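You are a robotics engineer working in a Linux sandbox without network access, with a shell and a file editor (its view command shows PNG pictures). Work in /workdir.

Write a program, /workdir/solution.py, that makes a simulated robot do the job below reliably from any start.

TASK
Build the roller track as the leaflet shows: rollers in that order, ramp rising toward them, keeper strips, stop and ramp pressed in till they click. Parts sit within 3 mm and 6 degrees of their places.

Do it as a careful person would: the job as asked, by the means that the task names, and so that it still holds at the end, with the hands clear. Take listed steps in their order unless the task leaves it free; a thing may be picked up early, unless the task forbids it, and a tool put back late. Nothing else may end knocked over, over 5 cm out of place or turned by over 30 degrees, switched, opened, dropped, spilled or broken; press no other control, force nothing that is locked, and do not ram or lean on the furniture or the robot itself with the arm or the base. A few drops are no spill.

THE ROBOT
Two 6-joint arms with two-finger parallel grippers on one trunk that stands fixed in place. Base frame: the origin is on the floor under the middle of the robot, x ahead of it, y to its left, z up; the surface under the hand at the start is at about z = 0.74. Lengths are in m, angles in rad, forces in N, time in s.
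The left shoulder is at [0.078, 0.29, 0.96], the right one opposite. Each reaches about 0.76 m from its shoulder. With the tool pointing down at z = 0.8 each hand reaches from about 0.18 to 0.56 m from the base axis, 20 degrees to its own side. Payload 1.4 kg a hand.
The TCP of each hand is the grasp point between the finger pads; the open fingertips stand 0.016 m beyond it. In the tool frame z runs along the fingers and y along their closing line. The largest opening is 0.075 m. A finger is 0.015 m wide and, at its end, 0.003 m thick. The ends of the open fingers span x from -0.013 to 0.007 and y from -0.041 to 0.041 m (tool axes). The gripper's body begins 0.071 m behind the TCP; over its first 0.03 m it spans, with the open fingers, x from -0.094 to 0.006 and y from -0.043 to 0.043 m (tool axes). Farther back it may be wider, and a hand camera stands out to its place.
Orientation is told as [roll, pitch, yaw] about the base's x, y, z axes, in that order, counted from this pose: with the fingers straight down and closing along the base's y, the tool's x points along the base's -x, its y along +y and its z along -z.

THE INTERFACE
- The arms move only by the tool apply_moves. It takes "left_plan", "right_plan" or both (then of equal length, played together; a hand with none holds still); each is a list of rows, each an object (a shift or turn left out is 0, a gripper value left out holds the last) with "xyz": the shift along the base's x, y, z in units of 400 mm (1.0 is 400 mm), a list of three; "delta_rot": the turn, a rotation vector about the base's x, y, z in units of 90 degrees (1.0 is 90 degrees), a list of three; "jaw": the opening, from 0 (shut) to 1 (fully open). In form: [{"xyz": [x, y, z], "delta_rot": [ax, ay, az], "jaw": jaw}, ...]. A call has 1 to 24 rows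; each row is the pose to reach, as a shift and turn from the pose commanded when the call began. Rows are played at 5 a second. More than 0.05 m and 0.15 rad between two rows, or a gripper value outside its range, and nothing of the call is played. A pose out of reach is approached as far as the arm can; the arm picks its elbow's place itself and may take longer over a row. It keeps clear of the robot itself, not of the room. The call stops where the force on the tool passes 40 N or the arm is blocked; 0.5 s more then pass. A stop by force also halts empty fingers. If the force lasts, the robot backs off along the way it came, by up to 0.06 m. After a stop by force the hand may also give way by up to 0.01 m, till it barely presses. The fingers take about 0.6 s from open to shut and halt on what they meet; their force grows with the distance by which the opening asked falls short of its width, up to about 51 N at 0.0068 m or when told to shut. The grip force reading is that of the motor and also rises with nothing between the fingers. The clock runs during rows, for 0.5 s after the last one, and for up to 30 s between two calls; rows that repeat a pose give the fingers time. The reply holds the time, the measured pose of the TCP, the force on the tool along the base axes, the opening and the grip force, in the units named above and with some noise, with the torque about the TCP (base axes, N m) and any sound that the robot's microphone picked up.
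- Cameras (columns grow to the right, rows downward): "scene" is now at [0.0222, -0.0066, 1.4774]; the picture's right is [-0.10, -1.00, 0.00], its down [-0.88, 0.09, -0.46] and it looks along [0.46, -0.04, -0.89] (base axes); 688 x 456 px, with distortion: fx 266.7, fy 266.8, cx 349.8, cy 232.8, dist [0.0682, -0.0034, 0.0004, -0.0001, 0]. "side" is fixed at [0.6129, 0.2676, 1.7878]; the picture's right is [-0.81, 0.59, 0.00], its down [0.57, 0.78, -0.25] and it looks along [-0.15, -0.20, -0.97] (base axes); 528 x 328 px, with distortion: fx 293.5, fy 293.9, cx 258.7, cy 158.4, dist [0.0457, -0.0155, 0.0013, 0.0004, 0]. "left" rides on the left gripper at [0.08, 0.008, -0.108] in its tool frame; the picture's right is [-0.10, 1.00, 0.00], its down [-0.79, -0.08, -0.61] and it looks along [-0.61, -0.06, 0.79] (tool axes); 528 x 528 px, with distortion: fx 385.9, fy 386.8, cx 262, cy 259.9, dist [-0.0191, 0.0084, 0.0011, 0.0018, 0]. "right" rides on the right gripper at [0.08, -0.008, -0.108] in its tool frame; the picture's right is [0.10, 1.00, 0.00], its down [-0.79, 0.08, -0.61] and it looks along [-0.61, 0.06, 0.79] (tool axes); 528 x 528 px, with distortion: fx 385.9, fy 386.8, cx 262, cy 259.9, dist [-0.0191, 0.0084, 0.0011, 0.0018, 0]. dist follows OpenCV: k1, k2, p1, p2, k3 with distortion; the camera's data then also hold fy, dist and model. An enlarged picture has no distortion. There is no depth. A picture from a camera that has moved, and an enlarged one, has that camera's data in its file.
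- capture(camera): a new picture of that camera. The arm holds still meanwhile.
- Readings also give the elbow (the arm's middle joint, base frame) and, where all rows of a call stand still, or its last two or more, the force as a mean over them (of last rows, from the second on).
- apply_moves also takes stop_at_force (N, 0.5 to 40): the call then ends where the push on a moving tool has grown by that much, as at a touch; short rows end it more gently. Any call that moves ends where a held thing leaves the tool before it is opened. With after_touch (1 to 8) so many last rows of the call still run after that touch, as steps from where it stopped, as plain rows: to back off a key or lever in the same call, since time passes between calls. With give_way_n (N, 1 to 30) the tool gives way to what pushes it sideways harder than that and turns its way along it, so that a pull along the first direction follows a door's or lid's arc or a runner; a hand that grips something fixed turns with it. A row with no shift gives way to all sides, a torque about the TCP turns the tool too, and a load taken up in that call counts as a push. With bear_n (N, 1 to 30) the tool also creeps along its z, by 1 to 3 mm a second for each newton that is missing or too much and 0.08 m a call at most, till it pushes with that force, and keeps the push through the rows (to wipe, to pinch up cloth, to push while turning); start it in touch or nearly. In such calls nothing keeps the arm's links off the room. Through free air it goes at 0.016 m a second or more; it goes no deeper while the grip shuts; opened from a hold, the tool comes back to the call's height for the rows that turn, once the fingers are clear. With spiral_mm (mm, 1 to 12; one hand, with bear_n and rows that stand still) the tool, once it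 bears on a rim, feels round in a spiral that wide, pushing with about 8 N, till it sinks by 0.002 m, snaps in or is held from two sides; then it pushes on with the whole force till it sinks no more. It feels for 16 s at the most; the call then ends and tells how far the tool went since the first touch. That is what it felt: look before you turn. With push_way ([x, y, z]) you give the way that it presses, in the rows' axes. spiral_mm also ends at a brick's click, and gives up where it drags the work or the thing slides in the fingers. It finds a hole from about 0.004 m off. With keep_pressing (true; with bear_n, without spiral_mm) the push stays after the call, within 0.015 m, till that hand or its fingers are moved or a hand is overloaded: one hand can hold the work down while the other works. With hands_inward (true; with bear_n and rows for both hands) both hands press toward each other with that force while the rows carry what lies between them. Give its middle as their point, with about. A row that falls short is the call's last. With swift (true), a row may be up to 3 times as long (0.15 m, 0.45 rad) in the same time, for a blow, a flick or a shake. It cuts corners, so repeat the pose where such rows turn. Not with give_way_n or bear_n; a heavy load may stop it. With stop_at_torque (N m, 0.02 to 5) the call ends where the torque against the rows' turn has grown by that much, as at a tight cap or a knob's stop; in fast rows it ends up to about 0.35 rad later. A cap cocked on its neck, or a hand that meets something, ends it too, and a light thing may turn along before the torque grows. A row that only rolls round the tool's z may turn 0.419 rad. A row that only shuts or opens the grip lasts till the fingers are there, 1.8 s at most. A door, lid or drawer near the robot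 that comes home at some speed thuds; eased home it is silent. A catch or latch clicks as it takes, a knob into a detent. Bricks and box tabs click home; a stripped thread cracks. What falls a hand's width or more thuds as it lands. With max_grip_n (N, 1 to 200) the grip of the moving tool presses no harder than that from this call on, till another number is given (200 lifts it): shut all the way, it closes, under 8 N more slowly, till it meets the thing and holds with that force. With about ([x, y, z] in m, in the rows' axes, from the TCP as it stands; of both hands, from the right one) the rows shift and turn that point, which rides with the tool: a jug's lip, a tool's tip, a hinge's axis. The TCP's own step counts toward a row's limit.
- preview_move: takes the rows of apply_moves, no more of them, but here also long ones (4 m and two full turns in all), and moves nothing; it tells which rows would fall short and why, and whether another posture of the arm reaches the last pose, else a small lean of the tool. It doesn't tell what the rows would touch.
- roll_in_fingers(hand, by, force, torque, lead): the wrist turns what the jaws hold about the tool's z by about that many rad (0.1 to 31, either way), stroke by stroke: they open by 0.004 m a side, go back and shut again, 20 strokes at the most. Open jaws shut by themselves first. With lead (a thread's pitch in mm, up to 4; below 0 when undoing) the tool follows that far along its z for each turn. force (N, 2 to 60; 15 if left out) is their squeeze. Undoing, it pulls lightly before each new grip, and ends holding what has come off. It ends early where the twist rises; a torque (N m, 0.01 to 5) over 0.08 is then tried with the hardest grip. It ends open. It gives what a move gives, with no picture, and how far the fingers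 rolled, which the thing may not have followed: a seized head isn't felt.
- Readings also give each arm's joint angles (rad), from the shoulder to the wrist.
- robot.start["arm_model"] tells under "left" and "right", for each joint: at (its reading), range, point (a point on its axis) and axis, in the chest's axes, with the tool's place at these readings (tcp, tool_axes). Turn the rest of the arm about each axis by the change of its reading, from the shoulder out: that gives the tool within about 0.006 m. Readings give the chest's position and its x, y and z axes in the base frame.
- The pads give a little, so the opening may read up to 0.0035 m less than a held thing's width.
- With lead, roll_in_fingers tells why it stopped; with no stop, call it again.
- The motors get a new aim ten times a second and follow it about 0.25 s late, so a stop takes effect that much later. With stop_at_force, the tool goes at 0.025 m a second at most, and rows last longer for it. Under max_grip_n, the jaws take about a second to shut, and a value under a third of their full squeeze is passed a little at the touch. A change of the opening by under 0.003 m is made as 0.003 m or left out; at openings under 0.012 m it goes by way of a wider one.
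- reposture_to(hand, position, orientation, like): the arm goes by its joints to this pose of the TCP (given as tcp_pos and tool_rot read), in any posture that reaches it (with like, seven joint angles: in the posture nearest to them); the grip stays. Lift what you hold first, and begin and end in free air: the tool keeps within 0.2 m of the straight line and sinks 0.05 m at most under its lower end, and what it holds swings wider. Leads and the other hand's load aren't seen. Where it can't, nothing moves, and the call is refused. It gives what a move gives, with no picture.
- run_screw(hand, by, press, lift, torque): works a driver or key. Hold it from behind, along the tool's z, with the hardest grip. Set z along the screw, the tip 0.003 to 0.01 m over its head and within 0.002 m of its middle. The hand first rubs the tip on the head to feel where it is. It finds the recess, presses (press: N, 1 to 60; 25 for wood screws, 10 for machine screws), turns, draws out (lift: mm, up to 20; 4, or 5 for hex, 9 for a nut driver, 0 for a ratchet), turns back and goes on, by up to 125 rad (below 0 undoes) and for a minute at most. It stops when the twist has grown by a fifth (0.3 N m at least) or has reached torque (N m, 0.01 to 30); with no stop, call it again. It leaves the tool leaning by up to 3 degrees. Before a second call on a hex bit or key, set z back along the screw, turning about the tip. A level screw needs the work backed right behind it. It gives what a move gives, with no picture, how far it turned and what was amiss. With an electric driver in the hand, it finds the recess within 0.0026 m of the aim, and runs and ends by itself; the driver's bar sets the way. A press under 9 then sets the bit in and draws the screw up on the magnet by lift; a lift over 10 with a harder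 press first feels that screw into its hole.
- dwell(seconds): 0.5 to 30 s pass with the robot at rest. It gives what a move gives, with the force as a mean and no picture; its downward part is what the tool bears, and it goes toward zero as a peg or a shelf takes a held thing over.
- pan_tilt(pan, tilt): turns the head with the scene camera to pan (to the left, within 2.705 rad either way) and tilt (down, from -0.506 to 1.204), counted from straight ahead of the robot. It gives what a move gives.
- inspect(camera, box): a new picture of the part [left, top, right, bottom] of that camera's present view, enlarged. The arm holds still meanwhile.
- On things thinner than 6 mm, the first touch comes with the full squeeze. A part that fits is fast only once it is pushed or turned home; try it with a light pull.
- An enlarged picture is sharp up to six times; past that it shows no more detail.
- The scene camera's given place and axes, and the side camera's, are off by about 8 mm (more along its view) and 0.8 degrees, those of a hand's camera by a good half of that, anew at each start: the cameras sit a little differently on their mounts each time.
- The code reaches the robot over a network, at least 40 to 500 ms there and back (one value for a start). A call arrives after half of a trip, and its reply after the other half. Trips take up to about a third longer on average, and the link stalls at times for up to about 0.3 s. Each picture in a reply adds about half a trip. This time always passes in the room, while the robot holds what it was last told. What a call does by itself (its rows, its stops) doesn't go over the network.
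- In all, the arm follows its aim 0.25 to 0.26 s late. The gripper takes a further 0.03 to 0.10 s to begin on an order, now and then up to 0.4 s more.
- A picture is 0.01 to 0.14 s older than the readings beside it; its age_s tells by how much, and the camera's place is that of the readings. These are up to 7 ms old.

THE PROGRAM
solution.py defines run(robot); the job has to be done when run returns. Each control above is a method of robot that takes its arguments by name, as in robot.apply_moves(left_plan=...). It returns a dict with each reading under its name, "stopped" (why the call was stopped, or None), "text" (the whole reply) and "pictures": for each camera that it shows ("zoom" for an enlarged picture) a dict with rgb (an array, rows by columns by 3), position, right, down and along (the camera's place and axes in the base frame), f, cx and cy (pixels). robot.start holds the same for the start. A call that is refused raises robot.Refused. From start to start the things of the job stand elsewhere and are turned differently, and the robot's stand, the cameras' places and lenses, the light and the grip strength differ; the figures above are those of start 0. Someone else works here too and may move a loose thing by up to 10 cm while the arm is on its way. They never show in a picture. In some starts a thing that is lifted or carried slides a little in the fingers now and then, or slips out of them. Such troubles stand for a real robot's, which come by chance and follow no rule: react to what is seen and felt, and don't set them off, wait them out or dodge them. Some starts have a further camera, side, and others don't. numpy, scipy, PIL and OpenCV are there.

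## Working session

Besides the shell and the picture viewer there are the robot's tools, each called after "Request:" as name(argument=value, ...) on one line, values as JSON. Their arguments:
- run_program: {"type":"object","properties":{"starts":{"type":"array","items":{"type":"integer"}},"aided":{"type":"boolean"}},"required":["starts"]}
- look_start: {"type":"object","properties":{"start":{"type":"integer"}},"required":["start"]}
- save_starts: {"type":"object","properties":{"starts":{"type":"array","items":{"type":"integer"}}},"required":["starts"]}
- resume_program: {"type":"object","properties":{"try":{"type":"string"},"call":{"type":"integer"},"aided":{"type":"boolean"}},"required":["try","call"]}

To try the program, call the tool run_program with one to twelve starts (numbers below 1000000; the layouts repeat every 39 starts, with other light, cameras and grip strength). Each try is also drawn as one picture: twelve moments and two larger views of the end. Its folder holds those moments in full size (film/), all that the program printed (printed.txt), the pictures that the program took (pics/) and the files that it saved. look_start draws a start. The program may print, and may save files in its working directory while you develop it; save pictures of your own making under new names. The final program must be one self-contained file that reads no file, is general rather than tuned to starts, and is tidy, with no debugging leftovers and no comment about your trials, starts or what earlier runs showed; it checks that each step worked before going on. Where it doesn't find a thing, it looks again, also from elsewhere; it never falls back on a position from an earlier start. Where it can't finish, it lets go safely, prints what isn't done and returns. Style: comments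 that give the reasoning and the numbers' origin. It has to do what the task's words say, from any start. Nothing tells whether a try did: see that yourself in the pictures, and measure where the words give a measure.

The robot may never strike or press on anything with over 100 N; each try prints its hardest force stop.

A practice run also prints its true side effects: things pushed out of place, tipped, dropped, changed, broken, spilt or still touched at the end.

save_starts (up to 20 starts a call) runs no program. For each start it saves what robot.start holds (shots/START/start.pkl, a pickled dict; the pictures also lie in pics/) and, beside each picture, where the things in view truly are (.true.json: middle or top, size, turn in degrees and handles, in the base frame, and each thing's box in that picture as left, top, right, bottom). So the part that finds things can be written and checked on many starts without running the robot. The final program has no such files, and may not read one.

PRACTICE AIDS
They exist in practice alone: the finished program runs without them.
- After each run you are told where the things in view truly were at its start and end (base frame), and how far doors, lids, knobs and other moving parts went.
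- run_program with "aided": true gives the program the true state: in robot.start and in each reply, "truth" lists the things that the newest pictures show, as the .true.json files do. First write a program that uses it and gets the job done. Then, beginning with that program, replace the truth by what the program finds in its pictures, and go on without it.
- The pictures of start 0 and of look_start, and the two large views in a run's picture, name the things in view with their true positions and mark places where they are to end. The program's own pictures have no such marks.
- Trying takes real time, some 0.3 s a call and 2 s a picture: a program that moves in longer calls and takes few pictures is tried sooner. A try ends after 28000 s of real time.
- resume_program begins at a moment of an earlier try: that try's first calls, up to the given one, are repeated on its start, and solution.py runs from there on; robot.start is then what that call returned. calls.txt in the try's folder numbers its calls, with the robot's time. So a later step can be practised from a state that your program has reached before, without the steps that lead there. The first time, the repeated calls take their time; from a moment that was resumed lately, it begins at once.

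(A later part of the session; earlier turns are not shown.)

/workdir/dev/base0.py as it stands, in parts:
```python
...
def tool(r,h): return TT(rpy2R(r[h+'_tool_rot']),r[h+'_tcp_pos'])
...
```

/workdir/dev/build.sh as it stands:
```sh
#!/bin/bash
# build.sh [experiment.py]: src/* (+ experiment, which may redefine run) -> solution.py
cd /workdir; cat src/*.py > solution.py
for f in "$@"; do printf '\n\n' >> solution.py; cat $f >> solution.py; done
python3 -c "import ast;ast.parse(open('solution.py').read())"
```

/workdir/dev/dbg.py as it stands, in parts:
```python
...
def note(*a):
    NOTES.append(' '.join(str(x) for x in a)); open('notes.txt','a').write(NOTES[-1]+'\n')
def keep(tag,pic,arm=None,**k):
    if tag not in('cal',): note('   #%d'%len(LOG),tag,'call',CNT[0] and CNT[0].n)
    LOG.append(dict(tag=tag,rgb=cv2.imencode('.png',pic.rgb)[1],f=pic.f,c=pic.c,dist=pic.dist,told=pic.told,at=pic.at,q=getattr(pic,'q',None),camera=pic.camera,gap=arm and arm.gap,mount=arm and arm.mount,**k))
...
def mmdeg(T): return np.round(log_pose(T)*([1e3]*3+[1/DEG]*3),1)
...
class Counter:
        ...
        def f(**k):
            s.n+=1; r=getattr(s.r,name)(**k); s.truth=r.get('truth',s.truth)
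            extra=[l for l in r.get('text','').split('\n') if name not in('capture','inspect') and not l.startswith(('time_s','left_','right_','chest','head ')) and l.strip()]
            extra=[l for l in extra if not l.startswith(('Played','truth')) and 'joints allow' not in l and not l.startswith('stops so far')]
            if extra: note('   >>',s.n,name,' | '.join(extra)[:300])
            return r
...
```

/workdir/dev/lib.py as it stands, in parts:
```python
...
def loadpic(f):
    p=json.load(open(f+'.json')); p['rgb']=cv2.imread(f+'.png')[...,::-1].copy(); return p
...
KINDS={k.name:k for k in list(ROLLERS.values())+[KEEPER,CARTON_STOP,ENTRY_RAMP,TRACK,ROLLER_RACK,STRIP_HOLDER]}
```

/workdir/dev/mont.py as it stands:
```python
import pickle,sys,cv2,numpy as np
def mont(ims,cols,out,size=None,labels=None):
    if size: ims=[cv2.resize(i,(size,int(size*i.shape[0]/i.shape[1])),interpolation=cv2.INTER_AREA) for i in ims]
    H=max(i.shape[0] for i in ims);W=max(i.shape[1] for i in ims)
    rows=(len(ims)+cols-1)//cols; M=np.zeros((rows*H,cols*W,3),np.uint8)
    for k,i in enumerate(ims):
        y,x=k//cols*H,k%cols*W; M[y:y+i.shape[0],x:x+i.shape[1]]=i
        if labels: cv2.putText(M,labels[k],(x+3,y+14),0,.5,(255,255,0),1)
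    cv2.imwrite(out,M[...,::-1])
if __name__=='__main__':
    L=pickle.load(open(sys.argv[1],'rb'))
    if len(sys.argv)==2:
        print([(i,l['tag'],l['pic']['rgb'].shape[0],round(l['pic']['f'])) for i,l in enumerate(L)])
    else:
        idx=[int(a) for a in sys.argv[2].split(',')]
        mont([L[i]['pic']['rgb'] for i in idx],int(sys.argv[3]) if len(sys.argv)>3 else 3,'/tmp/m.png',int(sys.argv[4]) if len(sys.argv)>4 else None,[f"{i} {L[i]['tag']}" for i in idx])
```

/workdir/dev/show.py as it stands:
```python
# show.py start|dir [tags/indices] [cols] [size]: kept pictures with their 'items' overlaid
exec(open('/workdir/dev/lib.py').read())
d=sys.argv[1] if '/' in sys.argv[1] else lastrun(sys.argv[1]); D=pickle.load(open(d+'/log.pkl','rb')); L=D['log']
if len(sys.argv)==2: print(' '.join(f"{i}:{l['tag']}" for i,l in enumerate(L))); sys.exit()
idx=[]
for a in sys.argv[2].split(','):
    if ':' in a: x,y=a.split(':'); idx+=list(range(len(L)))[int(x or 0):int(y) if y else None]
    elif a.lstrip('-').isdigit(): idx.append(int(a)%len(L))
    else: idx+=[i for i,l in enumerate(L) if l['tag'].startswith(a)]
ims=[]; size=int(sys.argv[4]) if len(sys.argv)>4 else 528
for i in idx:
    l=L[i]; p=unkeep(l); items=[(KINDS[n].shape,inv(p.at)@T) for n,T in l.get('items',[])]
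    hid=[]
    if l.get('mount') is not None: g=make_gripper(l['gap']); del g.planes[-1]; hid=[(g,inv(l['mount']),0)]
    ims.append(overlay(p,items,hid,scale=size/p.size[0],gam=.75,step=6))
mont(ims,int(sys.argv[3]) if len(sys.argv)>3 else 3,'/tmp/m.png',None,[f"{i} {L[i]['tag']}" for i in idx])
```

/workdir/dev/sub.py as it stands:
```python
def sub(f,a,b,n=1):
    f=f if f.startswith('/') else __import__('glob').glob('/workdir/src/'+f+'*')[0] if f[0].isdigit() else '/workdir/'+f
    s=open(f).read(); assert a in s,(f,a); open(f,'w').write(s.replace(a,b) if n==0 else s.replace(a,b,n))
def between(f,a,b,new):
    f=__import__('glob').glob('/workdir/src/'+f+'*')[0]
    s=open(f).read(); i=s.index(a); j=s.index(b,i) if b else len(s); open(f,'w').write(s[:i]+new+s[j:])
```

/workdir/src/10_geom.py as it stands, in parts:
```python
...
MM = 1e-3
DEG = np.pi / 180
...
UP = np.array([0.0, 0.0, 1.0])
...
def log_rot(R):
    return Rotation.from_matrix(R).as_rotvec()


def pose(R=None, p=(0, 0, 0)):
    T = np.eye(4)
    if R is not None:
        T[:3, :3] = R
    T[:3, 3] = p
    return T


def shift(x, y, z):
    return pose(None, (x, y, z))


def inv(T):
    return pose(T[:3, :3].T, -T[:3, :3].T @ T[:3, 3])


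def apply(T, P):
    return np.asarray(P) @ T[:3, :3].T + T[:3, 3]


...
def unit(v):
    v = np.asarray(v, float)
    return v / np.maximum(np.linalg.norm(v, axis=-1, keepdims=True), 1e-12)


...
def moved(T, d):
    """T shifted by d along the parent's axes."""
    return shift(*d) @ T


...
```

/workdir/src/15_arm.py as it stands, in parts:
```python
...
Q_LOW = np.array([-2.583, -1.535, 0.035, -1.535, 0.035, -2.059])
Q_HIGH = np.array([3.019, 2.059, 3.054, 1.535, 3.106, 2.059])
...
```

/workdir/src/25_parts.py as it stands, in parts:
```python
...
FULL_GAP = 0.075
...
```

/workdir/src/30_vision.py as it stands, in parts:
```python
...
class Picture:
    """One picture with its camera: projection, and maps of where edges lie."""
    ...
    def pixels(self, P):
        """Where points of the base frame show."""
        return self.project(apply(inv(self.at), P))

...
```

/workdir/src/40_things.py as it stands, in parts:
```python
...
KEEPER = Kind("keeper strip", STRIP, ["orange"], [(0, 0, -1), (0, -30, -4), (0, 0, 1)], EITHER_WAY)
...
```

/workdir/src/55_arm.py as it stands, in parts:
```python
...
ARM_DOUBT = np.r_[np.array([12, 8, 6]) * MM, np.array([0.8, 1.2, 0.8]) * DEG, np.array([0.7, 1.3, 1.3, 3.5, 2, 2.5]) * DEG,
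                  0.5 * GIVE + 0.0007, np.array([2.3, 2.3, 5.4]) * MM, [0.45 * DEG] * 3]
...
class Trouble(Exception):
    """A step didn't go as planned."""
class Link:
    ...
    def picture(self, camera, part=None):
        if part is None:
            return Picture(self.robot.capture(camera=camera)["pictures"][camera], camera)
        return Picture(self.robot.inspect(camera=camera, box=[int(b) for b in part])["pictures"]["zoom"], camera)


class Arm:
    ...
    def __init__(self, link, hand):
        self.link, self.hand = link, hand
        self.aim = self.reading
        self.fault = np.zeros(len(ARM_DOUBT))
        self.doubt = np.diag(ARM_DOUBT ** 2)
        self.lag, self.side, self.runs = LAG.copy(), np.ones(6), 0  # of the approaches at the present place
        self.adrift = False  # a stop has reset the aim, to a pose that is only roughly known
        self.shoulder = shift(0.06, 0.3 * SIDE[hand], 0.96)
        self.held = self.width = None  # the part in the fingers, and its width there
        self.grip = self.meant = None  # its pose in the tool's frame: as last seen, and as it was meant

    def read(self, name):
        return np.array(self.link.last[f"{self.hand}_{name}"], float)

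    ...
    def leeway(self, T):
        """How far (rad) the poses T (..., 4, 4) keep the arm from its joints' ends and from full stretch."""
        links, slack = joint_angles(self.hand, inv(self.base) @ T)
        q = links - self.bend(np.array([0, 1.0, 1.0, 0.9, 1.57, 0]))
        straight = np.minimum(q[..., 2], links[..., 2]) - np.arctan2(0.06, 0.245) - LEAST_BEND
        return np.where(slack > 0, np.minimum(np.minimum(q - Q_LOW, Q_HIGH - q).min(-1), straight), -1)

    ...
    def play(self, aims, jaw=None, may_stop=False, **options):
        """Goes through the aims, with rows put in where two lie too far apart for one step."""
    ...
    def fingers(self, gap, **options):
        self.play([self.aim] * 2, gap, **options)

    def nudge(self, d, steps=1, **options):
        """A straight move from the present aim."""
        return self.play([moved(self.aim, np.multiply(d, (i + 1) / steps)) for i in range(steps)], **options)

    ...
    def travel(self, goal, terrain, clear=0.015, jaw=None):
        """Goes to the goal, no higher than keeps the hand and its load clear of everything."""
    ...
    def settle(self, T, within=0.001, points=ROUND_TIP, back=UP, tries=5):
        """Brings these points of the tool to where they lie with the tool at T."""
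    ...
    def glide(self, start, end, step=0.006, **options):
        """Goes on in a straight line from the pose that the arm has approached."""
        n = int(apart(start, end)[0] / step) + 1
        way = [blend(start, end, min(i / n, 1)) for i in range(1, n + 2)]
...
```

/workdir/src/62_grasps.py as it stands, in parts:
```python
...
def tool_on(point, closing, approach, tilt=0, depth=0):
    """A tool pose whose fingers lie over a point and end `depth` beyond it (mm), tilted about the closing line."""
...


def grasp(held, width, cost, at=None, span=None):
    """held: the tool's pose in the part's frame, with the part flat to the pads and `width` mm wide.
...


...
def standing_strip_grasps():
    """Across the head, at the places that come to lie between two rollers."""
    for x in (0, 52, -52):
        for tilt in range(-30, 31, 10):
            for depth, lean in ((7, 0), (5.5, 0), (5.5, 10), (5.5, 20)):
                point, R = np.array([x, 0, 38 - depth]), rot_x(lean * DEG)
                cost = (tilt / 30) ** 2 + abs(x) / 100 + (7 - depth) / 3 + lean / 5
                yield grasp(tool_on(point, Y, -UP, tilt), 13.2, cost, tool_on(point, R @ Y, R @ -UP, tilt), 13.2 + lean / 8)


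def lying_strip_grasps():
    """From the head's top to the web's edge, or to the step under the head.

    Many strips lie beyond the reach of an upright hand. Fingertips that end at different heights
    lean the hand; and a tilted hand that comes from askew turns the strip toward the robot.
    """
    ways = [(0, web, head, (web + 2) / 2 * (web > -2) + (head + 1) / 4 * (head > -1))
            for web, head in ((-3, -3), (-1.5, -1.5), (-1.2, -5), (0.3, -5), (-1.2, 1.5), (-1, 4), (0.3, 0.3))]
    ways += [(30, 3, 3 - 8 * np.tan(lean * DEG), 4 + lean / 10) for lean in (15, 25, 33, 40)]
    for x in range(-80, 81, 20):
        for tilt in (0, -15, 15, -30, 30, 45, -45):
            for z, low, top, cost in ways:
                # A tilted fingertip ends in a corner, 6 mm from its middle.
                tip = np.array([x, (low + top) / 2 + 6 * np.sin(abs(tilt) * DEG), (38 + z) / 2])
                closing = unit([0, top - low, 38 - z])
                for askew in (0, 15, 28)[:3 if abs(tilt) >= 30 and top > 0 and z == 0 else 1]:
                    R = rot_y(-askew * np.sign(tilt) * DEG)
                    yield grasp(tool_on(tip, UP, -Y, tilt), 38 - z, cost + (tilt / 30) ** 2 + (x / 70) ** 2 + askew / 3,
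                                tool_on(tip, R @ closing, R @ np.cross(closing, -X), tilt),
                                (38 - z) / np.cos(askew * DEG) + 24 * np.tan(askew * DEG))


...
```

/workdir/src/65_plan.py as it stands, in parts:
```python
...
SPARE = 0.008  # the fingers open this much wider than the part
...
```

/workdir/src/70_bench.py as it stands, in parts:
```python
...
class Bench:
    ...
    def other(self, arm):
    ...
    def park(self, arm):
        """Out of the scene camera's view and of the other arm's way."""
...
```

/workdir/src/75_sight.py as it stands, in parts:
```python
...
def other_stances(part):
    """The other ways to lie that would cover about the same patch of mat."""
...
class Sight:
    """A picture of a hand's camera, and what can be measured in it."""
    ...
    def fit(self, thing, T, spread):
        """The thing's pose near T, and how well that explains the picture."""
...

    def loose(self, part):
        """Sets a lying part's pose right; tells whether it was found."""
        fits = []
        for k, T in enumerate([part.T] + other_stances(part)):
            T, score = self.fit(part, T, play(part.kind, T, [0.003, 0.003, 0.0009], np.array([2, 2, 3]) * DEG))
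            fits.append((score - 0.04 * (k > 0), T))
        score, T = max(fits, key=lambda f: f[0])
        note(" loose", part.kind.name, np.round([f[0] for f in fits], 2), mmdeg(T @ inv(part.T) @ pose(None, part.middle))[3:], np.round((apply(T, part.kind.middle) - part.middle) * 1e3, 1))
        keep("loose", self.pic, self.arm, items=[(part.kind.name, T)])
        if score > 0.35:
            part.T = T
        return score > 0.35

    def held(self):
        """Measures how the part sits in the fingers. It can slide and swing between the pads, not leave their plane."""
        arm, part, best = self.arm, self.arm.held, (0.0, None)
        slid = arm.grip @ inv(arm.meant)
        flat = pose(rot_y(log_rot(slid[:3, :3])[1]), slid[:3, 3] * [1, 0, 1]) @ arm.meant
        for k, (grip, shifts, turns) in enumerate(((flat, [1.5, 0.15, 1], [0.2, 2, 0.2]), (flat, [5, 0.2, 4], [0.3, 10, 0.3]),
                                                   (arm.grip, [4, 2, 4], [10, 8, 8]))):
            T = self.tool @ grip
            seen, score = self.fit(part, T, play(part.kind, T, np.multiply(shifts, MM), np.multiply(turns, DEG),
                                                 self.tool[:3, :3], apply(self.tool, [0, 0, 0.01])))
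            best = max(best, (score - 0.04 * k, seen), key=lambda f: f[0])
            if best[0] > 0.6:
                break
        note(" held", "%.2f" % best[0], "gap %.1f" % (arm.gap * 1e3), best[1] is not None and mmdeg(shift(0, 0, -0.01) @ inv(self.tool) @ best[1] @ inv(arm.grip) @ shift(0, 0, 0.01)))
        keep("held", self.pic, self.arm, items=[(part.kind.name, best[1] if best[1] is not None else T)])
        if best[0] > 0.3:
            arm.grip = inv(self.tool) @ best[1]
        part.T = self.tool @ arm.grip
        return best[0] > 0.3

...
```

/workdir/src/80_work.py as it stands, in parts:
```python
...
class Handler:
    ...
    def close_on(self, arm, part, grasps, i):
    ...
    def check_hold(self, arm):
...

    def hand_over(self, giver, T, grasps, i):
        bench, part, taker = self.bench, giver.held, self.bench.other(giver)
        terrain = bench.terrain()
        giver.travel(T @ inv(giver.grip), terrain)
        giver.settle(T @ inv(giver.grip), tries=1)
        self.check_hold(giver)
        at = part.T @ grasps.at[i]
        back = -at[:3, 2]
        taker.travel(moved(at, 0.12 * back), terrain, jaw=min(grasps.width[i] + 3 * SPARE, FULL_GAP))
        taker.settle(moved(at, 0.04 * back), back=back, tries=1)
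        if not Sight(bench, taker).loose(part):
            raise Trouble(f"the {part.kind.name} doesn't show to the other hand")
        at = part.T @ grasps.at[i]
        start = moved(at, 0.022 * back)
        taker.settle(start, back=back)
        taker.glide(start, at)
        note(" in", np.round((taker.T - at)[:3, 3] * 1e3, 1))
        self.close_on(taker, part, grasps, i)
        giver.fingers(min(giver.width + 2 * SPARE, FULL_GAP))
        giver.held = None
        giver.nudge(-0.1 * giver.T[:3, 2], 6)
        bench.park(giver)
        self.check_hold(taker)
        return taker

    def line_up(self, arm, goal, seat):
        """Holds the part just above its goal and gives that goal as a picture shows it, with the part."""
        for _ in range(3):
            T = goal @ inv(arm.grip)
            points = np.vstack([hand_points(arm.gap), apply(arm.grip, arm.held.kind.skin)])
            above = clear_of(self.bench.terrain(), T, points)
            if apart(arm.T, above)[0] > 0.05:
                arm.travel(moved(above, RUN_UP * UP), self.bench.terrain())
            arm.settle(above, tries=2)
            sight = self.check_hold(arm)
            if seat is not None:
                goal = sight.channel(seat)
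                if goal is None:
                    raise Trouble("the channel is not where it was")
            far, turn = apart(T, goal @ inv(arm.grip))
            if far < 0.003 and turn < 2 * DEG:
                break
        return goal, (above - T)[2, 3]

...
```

```bash
cd /workdir; cat > /tmp/a.py <<'E'
exec(open('/workdir/dev/lib.py').read())
import gzip
S=pickle.load(gzip.open('/workdir/runs/018_start0/cp_strips2.pkl','rb'))
for t in S['fixtures']+S['parts']:
    k=KINDS[t[0]]; print(t[0],np.round(apply(t[1],k.middle),4),np.round(log_rot(t[1][:3,:3])/DEG,1),'%.2f'%t[2])
for a in S['arms']: print(np.round(a['fault']/ARM_DOUBT,1)); print(np.round(np.sqrt(np.diag(a['doubt']))/ARM_DOUBT,2))
E
python3 /tmp/a.py; python3 dev/show.py runs/019_start0 1,2,3,4,6,7 3 560
```

```text
channel [0.3706 0.0345 0.756 ] [ -0.   -0.  -91.6] 0.81
rack [0.4055 0.3404 0.753 ] [0.  0.  0.4] 0.84
rack [ 0.4093 -0.3303  0.753 ] [-0.   0.   0.3] 0.84
holder [ 0.5184 -0.1287  0.7478] [ 0.  -0.   0.4] 0.75
holder [0.5167 0.1407 0.7478] [-0.  -0.   0.1] 0.72
keeper strip [0.6363 0.181  0.7453] [63.2 65.2 74. ] 0.83
keeper strip [ 0.6062 -0.0617  0.7452] [58.7 71.6 81.3] 0.83
keeper strip [ 0.3398 -0.0677  0.762 ] [ 0.   0.  88.4] 0.88
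keeper strip [0.3454 0.1382 0.762 ] [ -0.   -0.  -91.6] 0.85
blue roller [ 0.3656 -0.1474  0.765 ] [ -0.   -0.  -91.6] 0.93
red roller [0.3742 0.1644 0.765 ] [ -0.   -0.  -91.6] 0.89
red roller [0.3699 0.0085 0.765 ] [ -0.   -0.  -91.6] 0.72
white roller [0.3713 0.0605 0.765 ] [ -0.   -0.  -91.6] 0.93
white roller [0.3756 0.2164 0.765 ] [ -0.   -0.  -91.6] 0.92
white roller [ 0.3685 -0.0435  0.765 ] [ -0.   -0.  -91.6] 0.90
white roller [0.3727 0.1125 0.765 ] [ -0.   -0.  -91.6] 0.88
white roller [ 0.367  -0.0955  0.765 ] [ -0.   -0.  -91.6] 0.88
stop [ 0.2551 -0.1198  0.7518] [ 115.2   26.4 -109.9] 0.82
ramp [0.2584 0.1905 0.7548] [-56.8 -75.9 -57.3] 0.67
[ 1.1  0.7 -0.3  0.4 -0.9  0.4 -0.3 -0.2  0.2  0.7 -0.3  0.8  0.   0.5 -0.   0.   0.1 -0.  -0.  -0.1  0.2  0.1  0.   0.4]
[0.06 0.1  0.22 0.11 0.11 0.66 0.76 0.28 0.34 0.08 0.04 0.05 1.   0.31 0.86 0.35 0.4  0.99 0.1  0.04 0.02 0.1  0.18 0.12]
[ 0.1  0.4  0.1 -0.  -0.9  0.2  0.2 -0.1  0.2 -0.5  0.1 -0.1  0.   0.   0.3 -0.2  0.5  0.  -0.6  0.8  1.5  0.4 -0.3 -0.1]
[0.07 0.11 0.21 0.12 0.12 0.66 0.76 0.31 0.35 0.07 0.04 0.06 1.   0.33 0.88 0.34 0.43 0.99 0.1  0.05 0.03 0.12 0.2  0.18]
```

View /tmp/m.png

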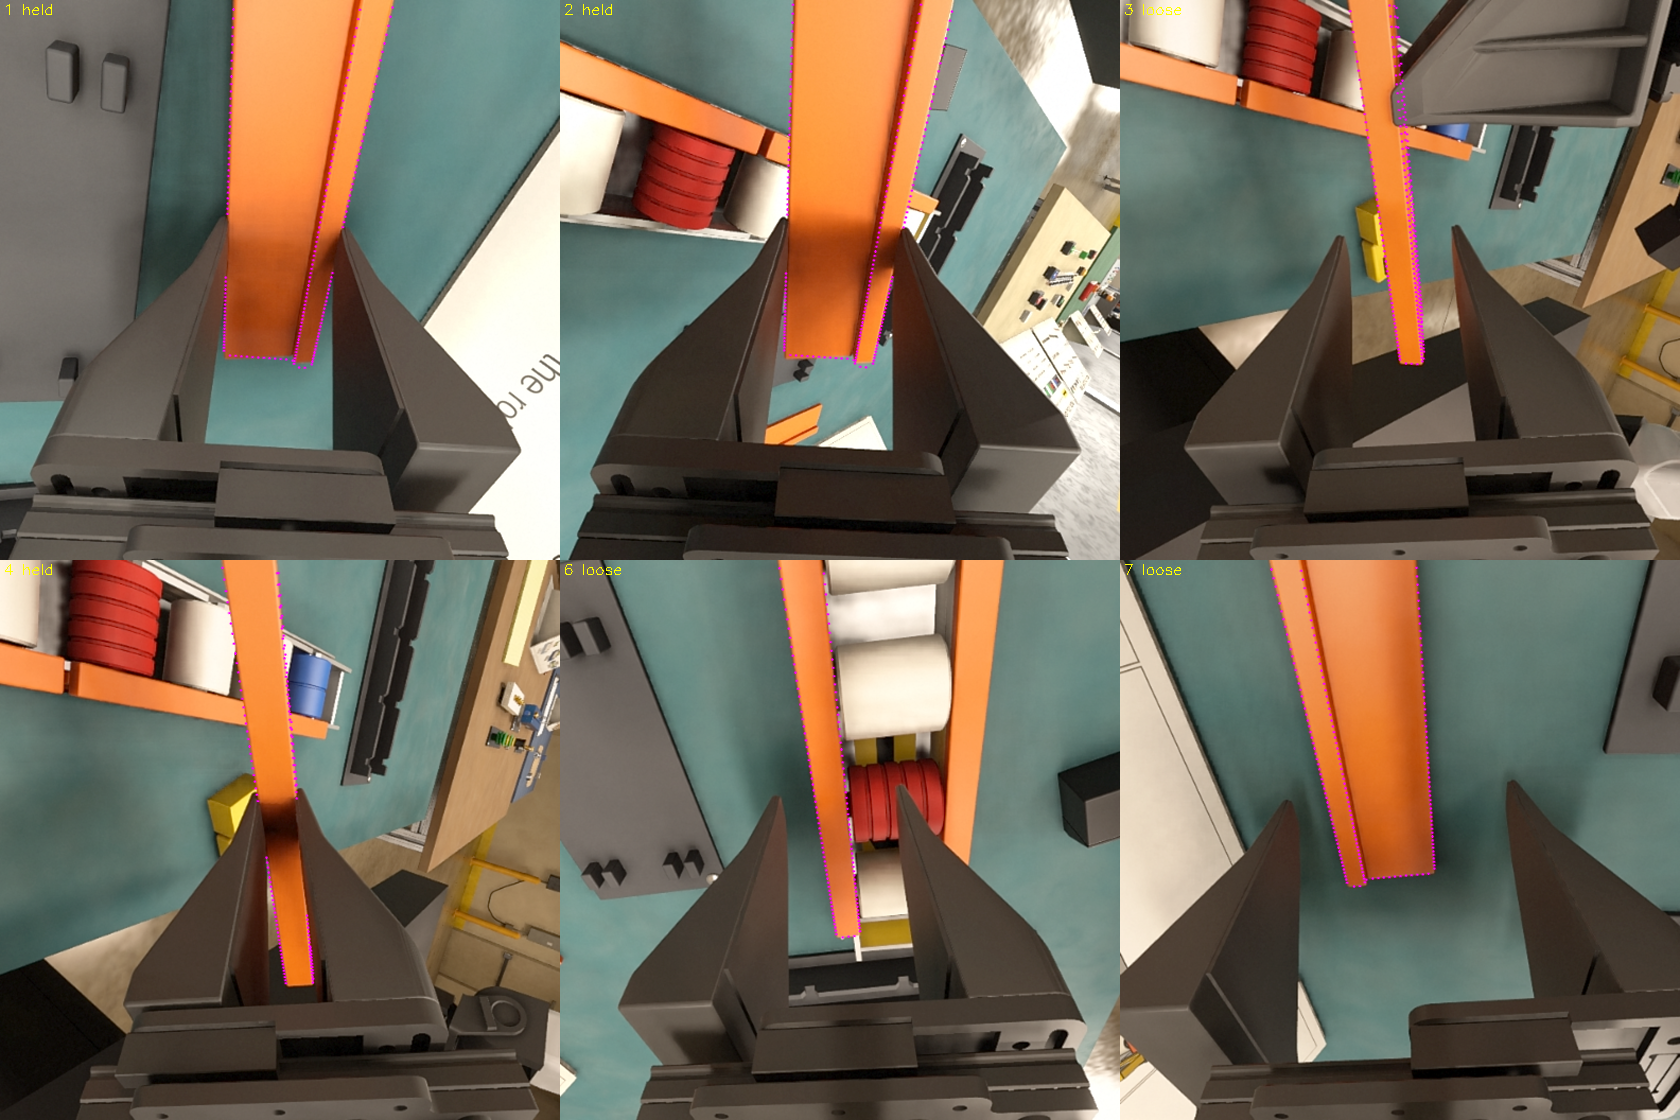

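```bash
cd /workdir; python3 - <<'E'
exec(open('dev/sub.py').read())
sub('55','''        return np.where(slack > 0, np.minimum(np.minimum(q - Q_LOW, Q_HIGH - q).min(-1), straight), -1)''',
'''        return np.minimum(np.minimum(q - Q_LOW, Q_HIGH - q).min(-1), np.where(slack > 0, straight, 4 * slack))''')
E
dev/build.sh dev/dbg.py dev/x_6.py
```

```text
(no output)
```

Request:
resume_program(try="018_start0", call=463, aided=true)

```text
start 0: the program ran to its end; ended at 1109 s after 31 calls; force stops 0; side effects: rt keeper4 is still touched; picture: runs/020_start0/film.png
truly, at the start (base frame, m): track channel middle [0.367, 0.03, 0.756], turned -92.0 degrees; plain roller middle [0.306, 0.335, 0.763], turned 0.0 degrees; brake roller middle [0.372, -0.335, 0.763], turned 0.0 degrees; plain roller middle [0.437, 0.335, 0.763], turned 0.0 degrees; plain roller middle [0.504, 0.335, 0.763], turned 0.0 degrees; brake roller middle [0.503, -0.335, 0.763], turned 0.0 degrees; plain roller middle [0.437, -0.335, 0.763], turned 0.0 degrees; plain roller middle [0.305, -0.335, 0.763], turned 0.0 degrees; entry roller middle [0.371, 0.335, 0.763], turned 0.0 degrees; keeper strip middle [0.635, 0.174, 0.745], turned 91.0 degrees; keeper strip middle [0.486, 0.136, 0.763], turned 73.0 degrees; keeper strip middle [0.49, -0.135, 0.763], turned -90.0 degrees; keeper strip middle [0.603, -0.068, 0.745], turned 101.0 degrees; carton stop middle [0.251, -0.124, 0.751], turned -154.0 degrees; entry ramp middle [0.257, 0.185, 0.755], turned -75.0 degrees
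truly, at the end (base frame, m): track channel middle [0.367, 0.03, 0.756], turned -92.0 degrees; plain roller middle [0.373, 0.212, 0.765], turned -91.0 degrees; brake roller middle [0.372, 0.16, 0.765], turned 88.0 degrees; plain roller middle [0.368, 0.056, 0.765], turned -92.0 degrees; brake roller middle [0.366, 0.004, 0.765], turned 88.0 degrees; plain roller middle [0.365, -0.048, 0.765], turned 88.0 degrees; plain roller middle [0.363, -0.1, 0.765], turned 88.0 degrees; entry roller middle [0.361, -0.152, 0.765], turned -92.0 degrees; keeper strip middle [0.635, 0.174, 0.745], turned 91.0 degrees; keeper strip middle [0.343, 0.135, 0.762], turned 88.0 degrees; keeper strip middle [0.336, -0.073, 0.762], turned -92.0 degrees; keeper strip middle [0.315, -0.008, 0.855], turned -155.0 degrees; carton stop middle [0.251, -0.124, 0.751], turned -154.0 degrees; entry ramp middle [0.257, 0.185, 0.755], turned -75.0 degrees
failed
time 1108.9 55.62478232383728
```

```bash
cd /workdir; cut -c1-220 $(ls -d runs/* | tail -1)/notes.txt | grep -v '^  *[~^]*$' | tail -n +38
```

```text
(no output)
```

```bash
cd /workdir; cut -c1-220 runs/020_start0/notes.txt | grep -v '^  *[~^]*$' ;  python3 dev/show.py runs/020_start0 -3: 3 600
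```

```text
pick keeper strip right cost 8.9 w38 tip[-40   2  19] dir[ 0. -1.  0.] lean7
  settle right 0 [-0.3  0.2 -1.7] 0.19
 loose keeper strip [0.84 0.32] [ 0.4 -1.4 -0.1] [ 0.4 -0.6 -1.5]
   #0 loose call 471
  settle right 1 [0.2 0.2 0.1] 0.26
 down [-0.   0.2  1.2] [-2.4 -2.1  5.5]
 gap 36.7 of 38.0 force 51
 held 0.75 gap 36.7 [-1.8 -0.3  2.4  0.  -0.2 -0.1]
   #1 held call 478
next air cost 6.8 [ 0.326 -0.012  0.847] w13 tip[ 0  0 31] dir[ 0.  0. -1.] lean0
  settle right 0 [-0.3  0.4  2. ] 0.51
 held 0.69 gap 36.7 [ 2.   0.1 -0.9  0.2  0.  -0.1]
   #2 held call 483
  settle left 0 [ 2.5 -1.1  2.3] 0.53
 loose keeper strip [0.7  0.33 0.21] [ 1.6 -0.9  1.6] [-1.4  6.2  2.1]
   #3 loose call 489
  settle left 2 [-0.4  0.4  0.6] 0.22
 in [-0.   0.5  0.1]
 gap 0.0 of 13.2 force 39
Traceback (most recent call last):
  File "solution.py", line 2167, in run
    while p.seat is None: h.move(p,[S for S in seats if all(u.seat is None or norm((u.seat-S)[:3,3])>.01 for u in b.parts)])
  File "solution.py", line 2107, in move
    arm = self.hand_over(arm, T, plan.grasps, i)
  File "solution.py", line 1986, in hand_over
    self.close_on(taker, part, grasps, i)
  File "solution.py", line 1925, in close_on
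    raise Trouble(f"the fingers missed the {part.kind.name}")
<run_path>.Trouble: the fingers missed the keeper strip
```

View /tmp/m.png

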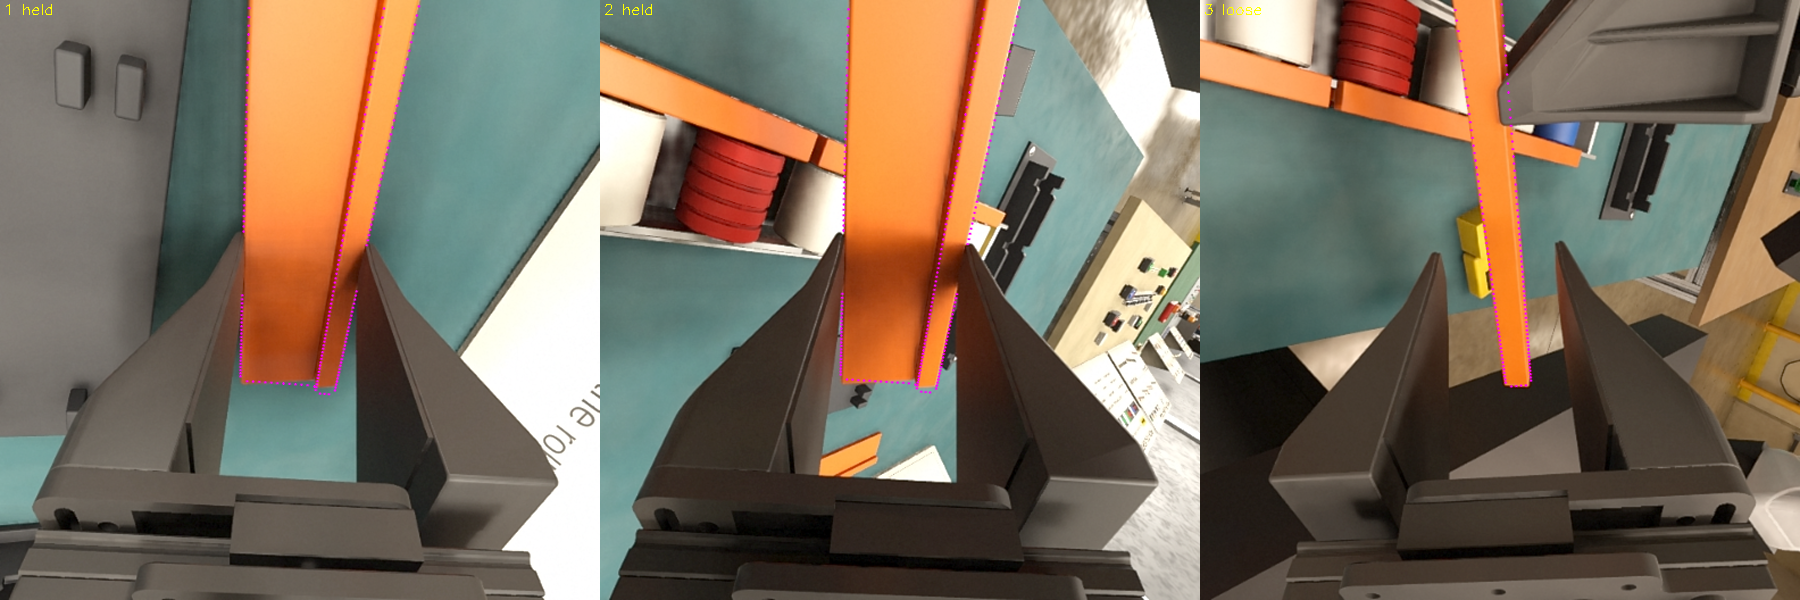

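```bash
cd /workdir; cat > /tmp/a.py <<'E'
exec(open('/workdir/dev/lib.py').read())
ims=[]
for s in range(39):
    d=f'/workdir/shots/{s}/pics/000_'
    best=None
    for cam in('scene',):
        p=Picture(loadpic(d+cam),cam)
        T=[t for c in('scene','side','left','right') for t in json.load(open(d+c+'.true.json'))['things'] if 'layout' in t['name']]
        if T: c=np.array(T[0]['centre'])
        else: c=np.array([.8,-.2,.87])
        u=p.pixels(c); im=cv2.getRectSubPix(p.rgb,(200,100),tuple(map(float,u)))
        ims.append(cv2.resize(im,None,fx=1.6,fy=1.6,interpolation=cv2.INTER_CUBIC))
mont(ims,5,'/tmp/m.png',None,[str(i) for i in range(39)])
E
python3 /tmp/a.py
```

```text
(no output)
```

View /tmp/m.png

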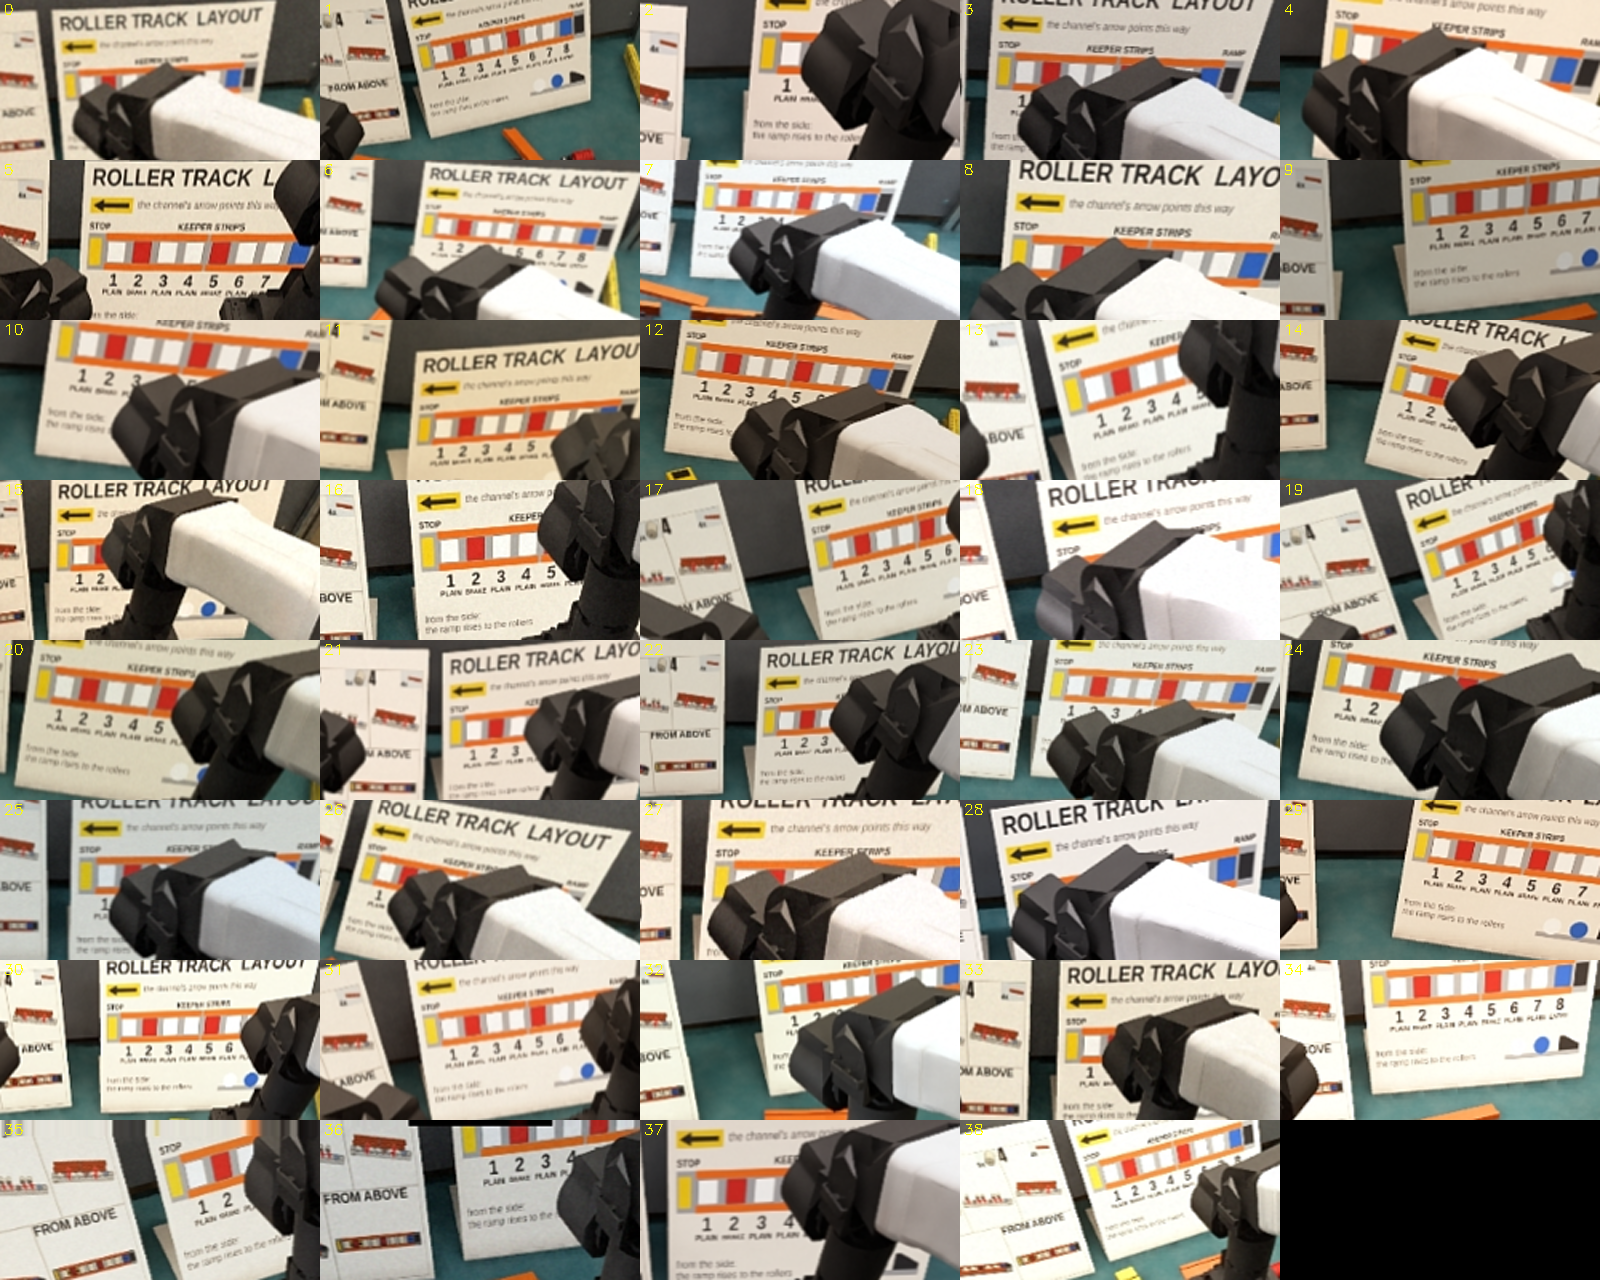

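```bash
cd /workdir
python3 - <<'E'
exec(open('dev/sub.py').read())
sub('62','''            for depth, lean in ((7, 0), (5.5, 0), (5.5, 10), (5.5, 20)):''','''            for depth, lean in ((8.5, 0), (6, 0), (6, 10), (6, 20)):''')
sub('62','(7 - depth) / 3 + lean / 5','(8.5 - depth) / 3 + lean / 5')
sub('62','''                    yield grasp(tool_on(tip, UP, -Y, tilt), 38 - z, cost + (tilt / 30) ** 2 + (x / 70) ** 2 + askew / 3,
                                tool_on(tip, R @ closing, R @ np.cross(closing, -X), tilt),
''','''                    yield grasp(tool_on(tip, *axes, tilt), 38 - z, cost + (tilt / 30) ** 2 + (x / 70) ** 2 + askew / 3,
                                tool_on(tip, *axes @ R.T, tilt),
''')
sub('62','''                closing = unit([0, top - low, 38 - z])
''','''                closing = unit([0, top - low, 38 - z])
                axes = np.array([closing, np.cross(closing, -X)])
''')
between('75','    def loose','    def held','''    def loose(self, part):
        """Sets a lying part's pose right; tells whether it was found."""
        fits = []
        for k, T in enumerate([part.T] + other_stances(part)):
            T, score = self.fit(part, T, play(part.kind, T, [0.003, 0.003, 0.0009], np.array([1.5, 1.5, 3]) * DEG))
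            fits.append((score - 0.04 * (k > 0), T))
        score, T = max(fits, key=lambda f: f[0])
        note(" loose", part.kind.name, np.round([f[0] for f in fits], 2), mmdeg(T @ inv(part.T) @ pose(None, part.middle))[3:], np.round((apply(T, part.kind.middle) - part.middle) * 1e3, 1))
        keep("loose", self.pic, self.arm, items=[(part.kind.name, T)])
        if score > 0.35:
            part.T = T
        return score > 0.35

    def offered(self, part):
        """The same for a part in the other hand. Its distance is better known from the arms than from the picture."""
        T, score = self.fit(part, part.T, play(part.kind, part.T, [0.002, 0.002, 0.0005], 1.5 * DEG, self.tool[:3, :3]))
        note(" offered %.2f" % score, mmdeg(pose(self.tool[:3, :3].T) @ shift(*-part.middle) @ T @ inv(part.T) @ pose(self.tool[:3, :3], part.middle)))
        keep("offered", self.pic, self.arm, items=[(part.kind.name, T)])
        if score > 0.3:
            part.T = T
        return score > 0.3

''')
sub('75','''        for k, (grip, shifts, turns) in enumerate(((flat, [1.5, 0.15, 1], [0.2, 2, 0.2]), (flat, [5, 0.2, 4], [0.3, 10, 0.3]),
                                                   (arm.grip, [4, 2, 4], [10, 8, 8]))):
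            T = self.tool @ grip
            seen, score = self.fit(part, T, play(part.kind, T, np.multiply(shifts, MM), np.multiply(turns, DEG),
                                                 self.tool[:3, :3], apply(self.tool, [0, 0, 0.01])))
''','''        pivot = apply(self.tool, [0, 0, 0.01])
        for k, (grip, shifts, turns) in enumerate(((flat, [1.5, 0.15, 1], [0.2, 2, 0.2]), (flat, [5, 0.2, 4], [0.3, 10, 0.3]),
                                                   (arm.grip, [4, 2, 4], [10, 8, 8]))):
            T = self.tool @ grip
            spread = play(part.kind, T, np.multiply(shifts, MM), np.multiply(turns, DEG), self.tool[:3, :3], pivot)
            if part.kind is KEEPER and abs(grip[1, 1]) < 0.7:  # held by its edges, a strip can also roll
                spread = np.c_[spread, play(part.kind, T, 0, 4 * DEG, T[:3, :3], pivot)[:, 3]]
            seen, score = self.fit(part, T, spread)
''')
between('80','    def hand_over','    def line_up','''    def hand_over(self, giver, T, grasps, i):
        bench, part, taker = self.bench, giver.held, self.bench.other(giver)
        terrain = bench.terrain()
        giver.travel(T @ inv(giver.grip), terrain)
        giver.settle(T @ inv(giver.grip), tries=1)
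        self.check_hold(giver)
        at, gap = part.T @ grasps.at[i], min(grasps.width[i] + 3 * SPARE, FULL_GAP)
        back = -at[:3, 2]
        taker.travel(moved(at, 0.12 * back), terrain, jaw=gap)
        taker.retreat = back
        taker.settle(moved(at, 0.04 * back), back=back, tries=1)
        self.check_hold(giver)
        if not Sight(bench, taker).offered(part):
            raise Trouble(f"the {part.kind.name} doesn't show to the other hand")
        at = part.T @ grasps.at[i]
        start = moved(at, 0.022 * back)
        taker.settle(start, back=back)
        taker.glide(start, at)
        note(" in", np.round((taker.T - at)[:3, 3] * 1e3, 1))
        self.close_on(taker, part, grasps, i)
        taker.retreat = None
        giver.fingers(min(giver.width + 2 * SPARE, FULL_GAP))
        giver.held = None
        giver.nudge(-0.1 * giver.T[:3, 2], 6)
        bench.park(giver)
        self.check_hold(taker)
        return taker

''')
sub('55','''        self.adrift = False  #''','''        self.retreat = None  # the way out, while the hand is at the other one
        self.adrift = False  #''')
E
dev/build.sh dev/dbg.py dev/x_6.py
```

```text
(no output)
```

Request:
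resume_program(try="018_start0", call=463, aided=true)

```text
start 0: the program ran to its end; ended at 1213 s after 71 calls; force stops 0; side effects: none; picture: runs/021_start0/film.png
truly, at the start (base frame, m): track channel middle [0.367, 0.03, 0.756], turned -92.0 degrees; plain roller middle [0.306, 0.335, 0.763], turned 0.0 degrees; brake roller middle [0.372, -0.335, 0.763], turned 0.0 degrees; plain roller middle [0.437, 0.335, 0.763], turned 0.0 degrees; plain roller middle [0.504, 0.335, 0.763], turned 0.0 degrees; brake roller middle [0.503, -0.335, 0.763], turned 0.0 degrees; plain roller middle [0.437, -0.335, 0.763], turned 0.0 degrees; plain roller middle [0.305, -0.335, 0.763], turned 0.0 degrees; entry roller middle [0.371, 0.335, 0.763], turned 0.0 degrees; keeper strip middle [0.635, 0.174, 0.745], turned 91.0 degrees; keeper strip middle [0.486, 0.136, 0.763], turned 73.0 degrees; keeper strip middle [0.49, -0.135, 0.763], turned -90.0 degrees; keeper strip middle [0.603, -0.068, 0.745], turned 101.0 degrees; carton stop middle [0.251, -0.124, 0.751], turned -154.0 degrees; entry ramp middle [0.257, 0.185, 0.755], turned -75.0 degrees
truly, at the end (base frame, m): track channel middle [0.368, 0.03, 0.756], turned -92.0 degrees; plain roller middle [0.373, 0.212, 0.765], turned -91.0 degrees; brake roller middle [0.372, 0.16, 0.765], turned 88.0 degrees; plain roller middle [0.37, 0.108, 0.765], turned -92.0 degrees; plain roller middle [0.368, 0.056, 0.765], turned -92.0 degrees; brake roller middle [0.366, 0.004, 0.765], turned 88.0 degrees; plain roller middle [0.365, -0.048, 0.765], turned 88.0 degrees; plain roller middle [0.363, -0.1, 0.765], turned 88.0 degrees; entry roller middle [0.361, -0.152, 0.765], turned -92.0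 degrees; keeper strip middle [0.635, 0.174, 0.745], turned 91.0 degrees; keeper strip middle [0.343, 0.135, 0.762], turned 88.0 degrees; keeper strip middle [0.336, -0.073, 0.762], turned -92.0 degrees; keeper strip middle [0.399, 0.133, 0.762], turned 88.0 degrees; carton stop middle [0.251, -0.124, 0.751], turned -154.0 degrees; entry ramp middle [0.257, 0.185, 0.755], turned -75.0 degrees; leaflet middle [0.795, 0.235, 0.873], turned -89.0 degrees
failed
time 1212.1 244.16440963745117
```

```bash
cd /workdir; cut -c1-220 $(ls -d runs/* | tail -1)/notes.txt | grep -v '^  *[~^]*$' | grep -v '^   #\|settle'
```

```text
pick keeper strip right cost 9.1 w38 tip[-40   2  19] dir[ 0.   -0.99  0.13] lean0
 loose keeper strip [0.83 0.44] [ 0.5 -0.9  0.1] [ 0.3 -0.9 -1.5]
 down [0.3 0.2 0.8] [-1.1 -1.5  5.9]
 gap 36.7 of 38.0 force 51
 held 0.76 gap 36.7 [ 0.5 -0.2  1.7 -0.3  0.  -0.1]
next air cost 6.9 [ 0.326 -0.012  0.847] w13 tip[ 0  0 30] dir[ 0.  0. -1.] lean0
 held 0.87 gap 36.7 [-1.7  0.3  1.6  0.7  0.5 -0.1]
 held 0.89 gap 36.7 [-0.1 -0.   0.2 -0.2 -0.1  0. ]
 offered 0.87 [-2.6  1.4 -0.2 -0.  -0.5  0.5]
 in [ 0.2 -0.4 -0.3]
 gap 11.9 of 13.2 force 51
 held 0.73 gap 11.9 [-0.   0.1 -0.8  0.1 -0.3  0.1]
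next goal cost 0.9 [0.401 0.137 0.748] 
 held 0.81 gap 11.9 [ 0.  -0.1 -0.7  0.   0.2 -0.1]
 channel 0.79 [-0.1 -0.7  0.4 -0.1 -0.   0.1]
   sink 18 [ 0.4 -0.4 17.2] [-0.2  0.5 -0.1]
   sink 11 [-0.7 -0.4 10.1] [ 0.5  1.6 -0.2]
   sink 4 [-0.4 -0.7  3.7] [-0.3  0.4  0.4]
   sink 0 [-0.5 -0.4 -0.2] [-0.2  0.4  0.7]
inserted 0
 loose keeper strip [0.9  0.57] [-0.7 -2.5 -0. ] [0.6 2.4 1.2]
seated off [ 2.2 -1.4  1.2 -2.5  0.6 -0. ]
TRUTH [([0.399, 0.133, 0.763], 88.0, 0)] [([0.367, 0.03, 0.756], -92.0, 0)] [0.4007 0.1368 0.762 ]
press keeper strip left [[   0.5 1000.     0.1    0. ]
 [1000.  1000.  1000.  1000. ]]
   press 10 [ 0.3  0.2 -1.3] [0.1 1.6 6.1]
   press 22 [ 0.4 -0.2 -2.2] [-0.9  1.2 11.7]
   press 34 [ 0.2 -0.5 -3.1] [-0.1  0.5 17. ]
   >> 524 apply_moves heard: snap
   press 46 [ 1.  -0.3 -5. ] [-1.1  2.1 22.3]
SNAP True [([0.399, 0.133, 0.762], 88.0, 0)] [([0.368, 0.03, 0.756], -92.0, 0)]
pick keeper strip left cost 8.0 w38 tip[60 -3 19] dir[ 0. -1.  0.] lean0
 loose keeper strip [0.88 0.47] [-0.3 -1.2 -0.2] [ 8.3  3.1 -0.9]
pick keeper strip left cost 8.2 w38 tip[40  0 19] dir[ 0.   -1.    0.07] lean0
 loose keeper strip [0.87 0.59] [0.4 0.5 0.1] [-6.9 -1.3 -2.9]
Traceback (most recent call last):
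  File "solution.py", line 2184, in run
    while p.seat is None: h.move(p,[S for S in seats if all(u.seat is None or norm((u.seat-S)[:3,3])>.01 for u in b.parts)])
  File "solution.py", line 2113, in move
    arm = self.pick(plan)
  File "solution.py", line 1956, in pick
    raise Trouble(f"no way to take the {part.kind.name}")
<run_path>.Trouble: no way to take the keeper strip
```

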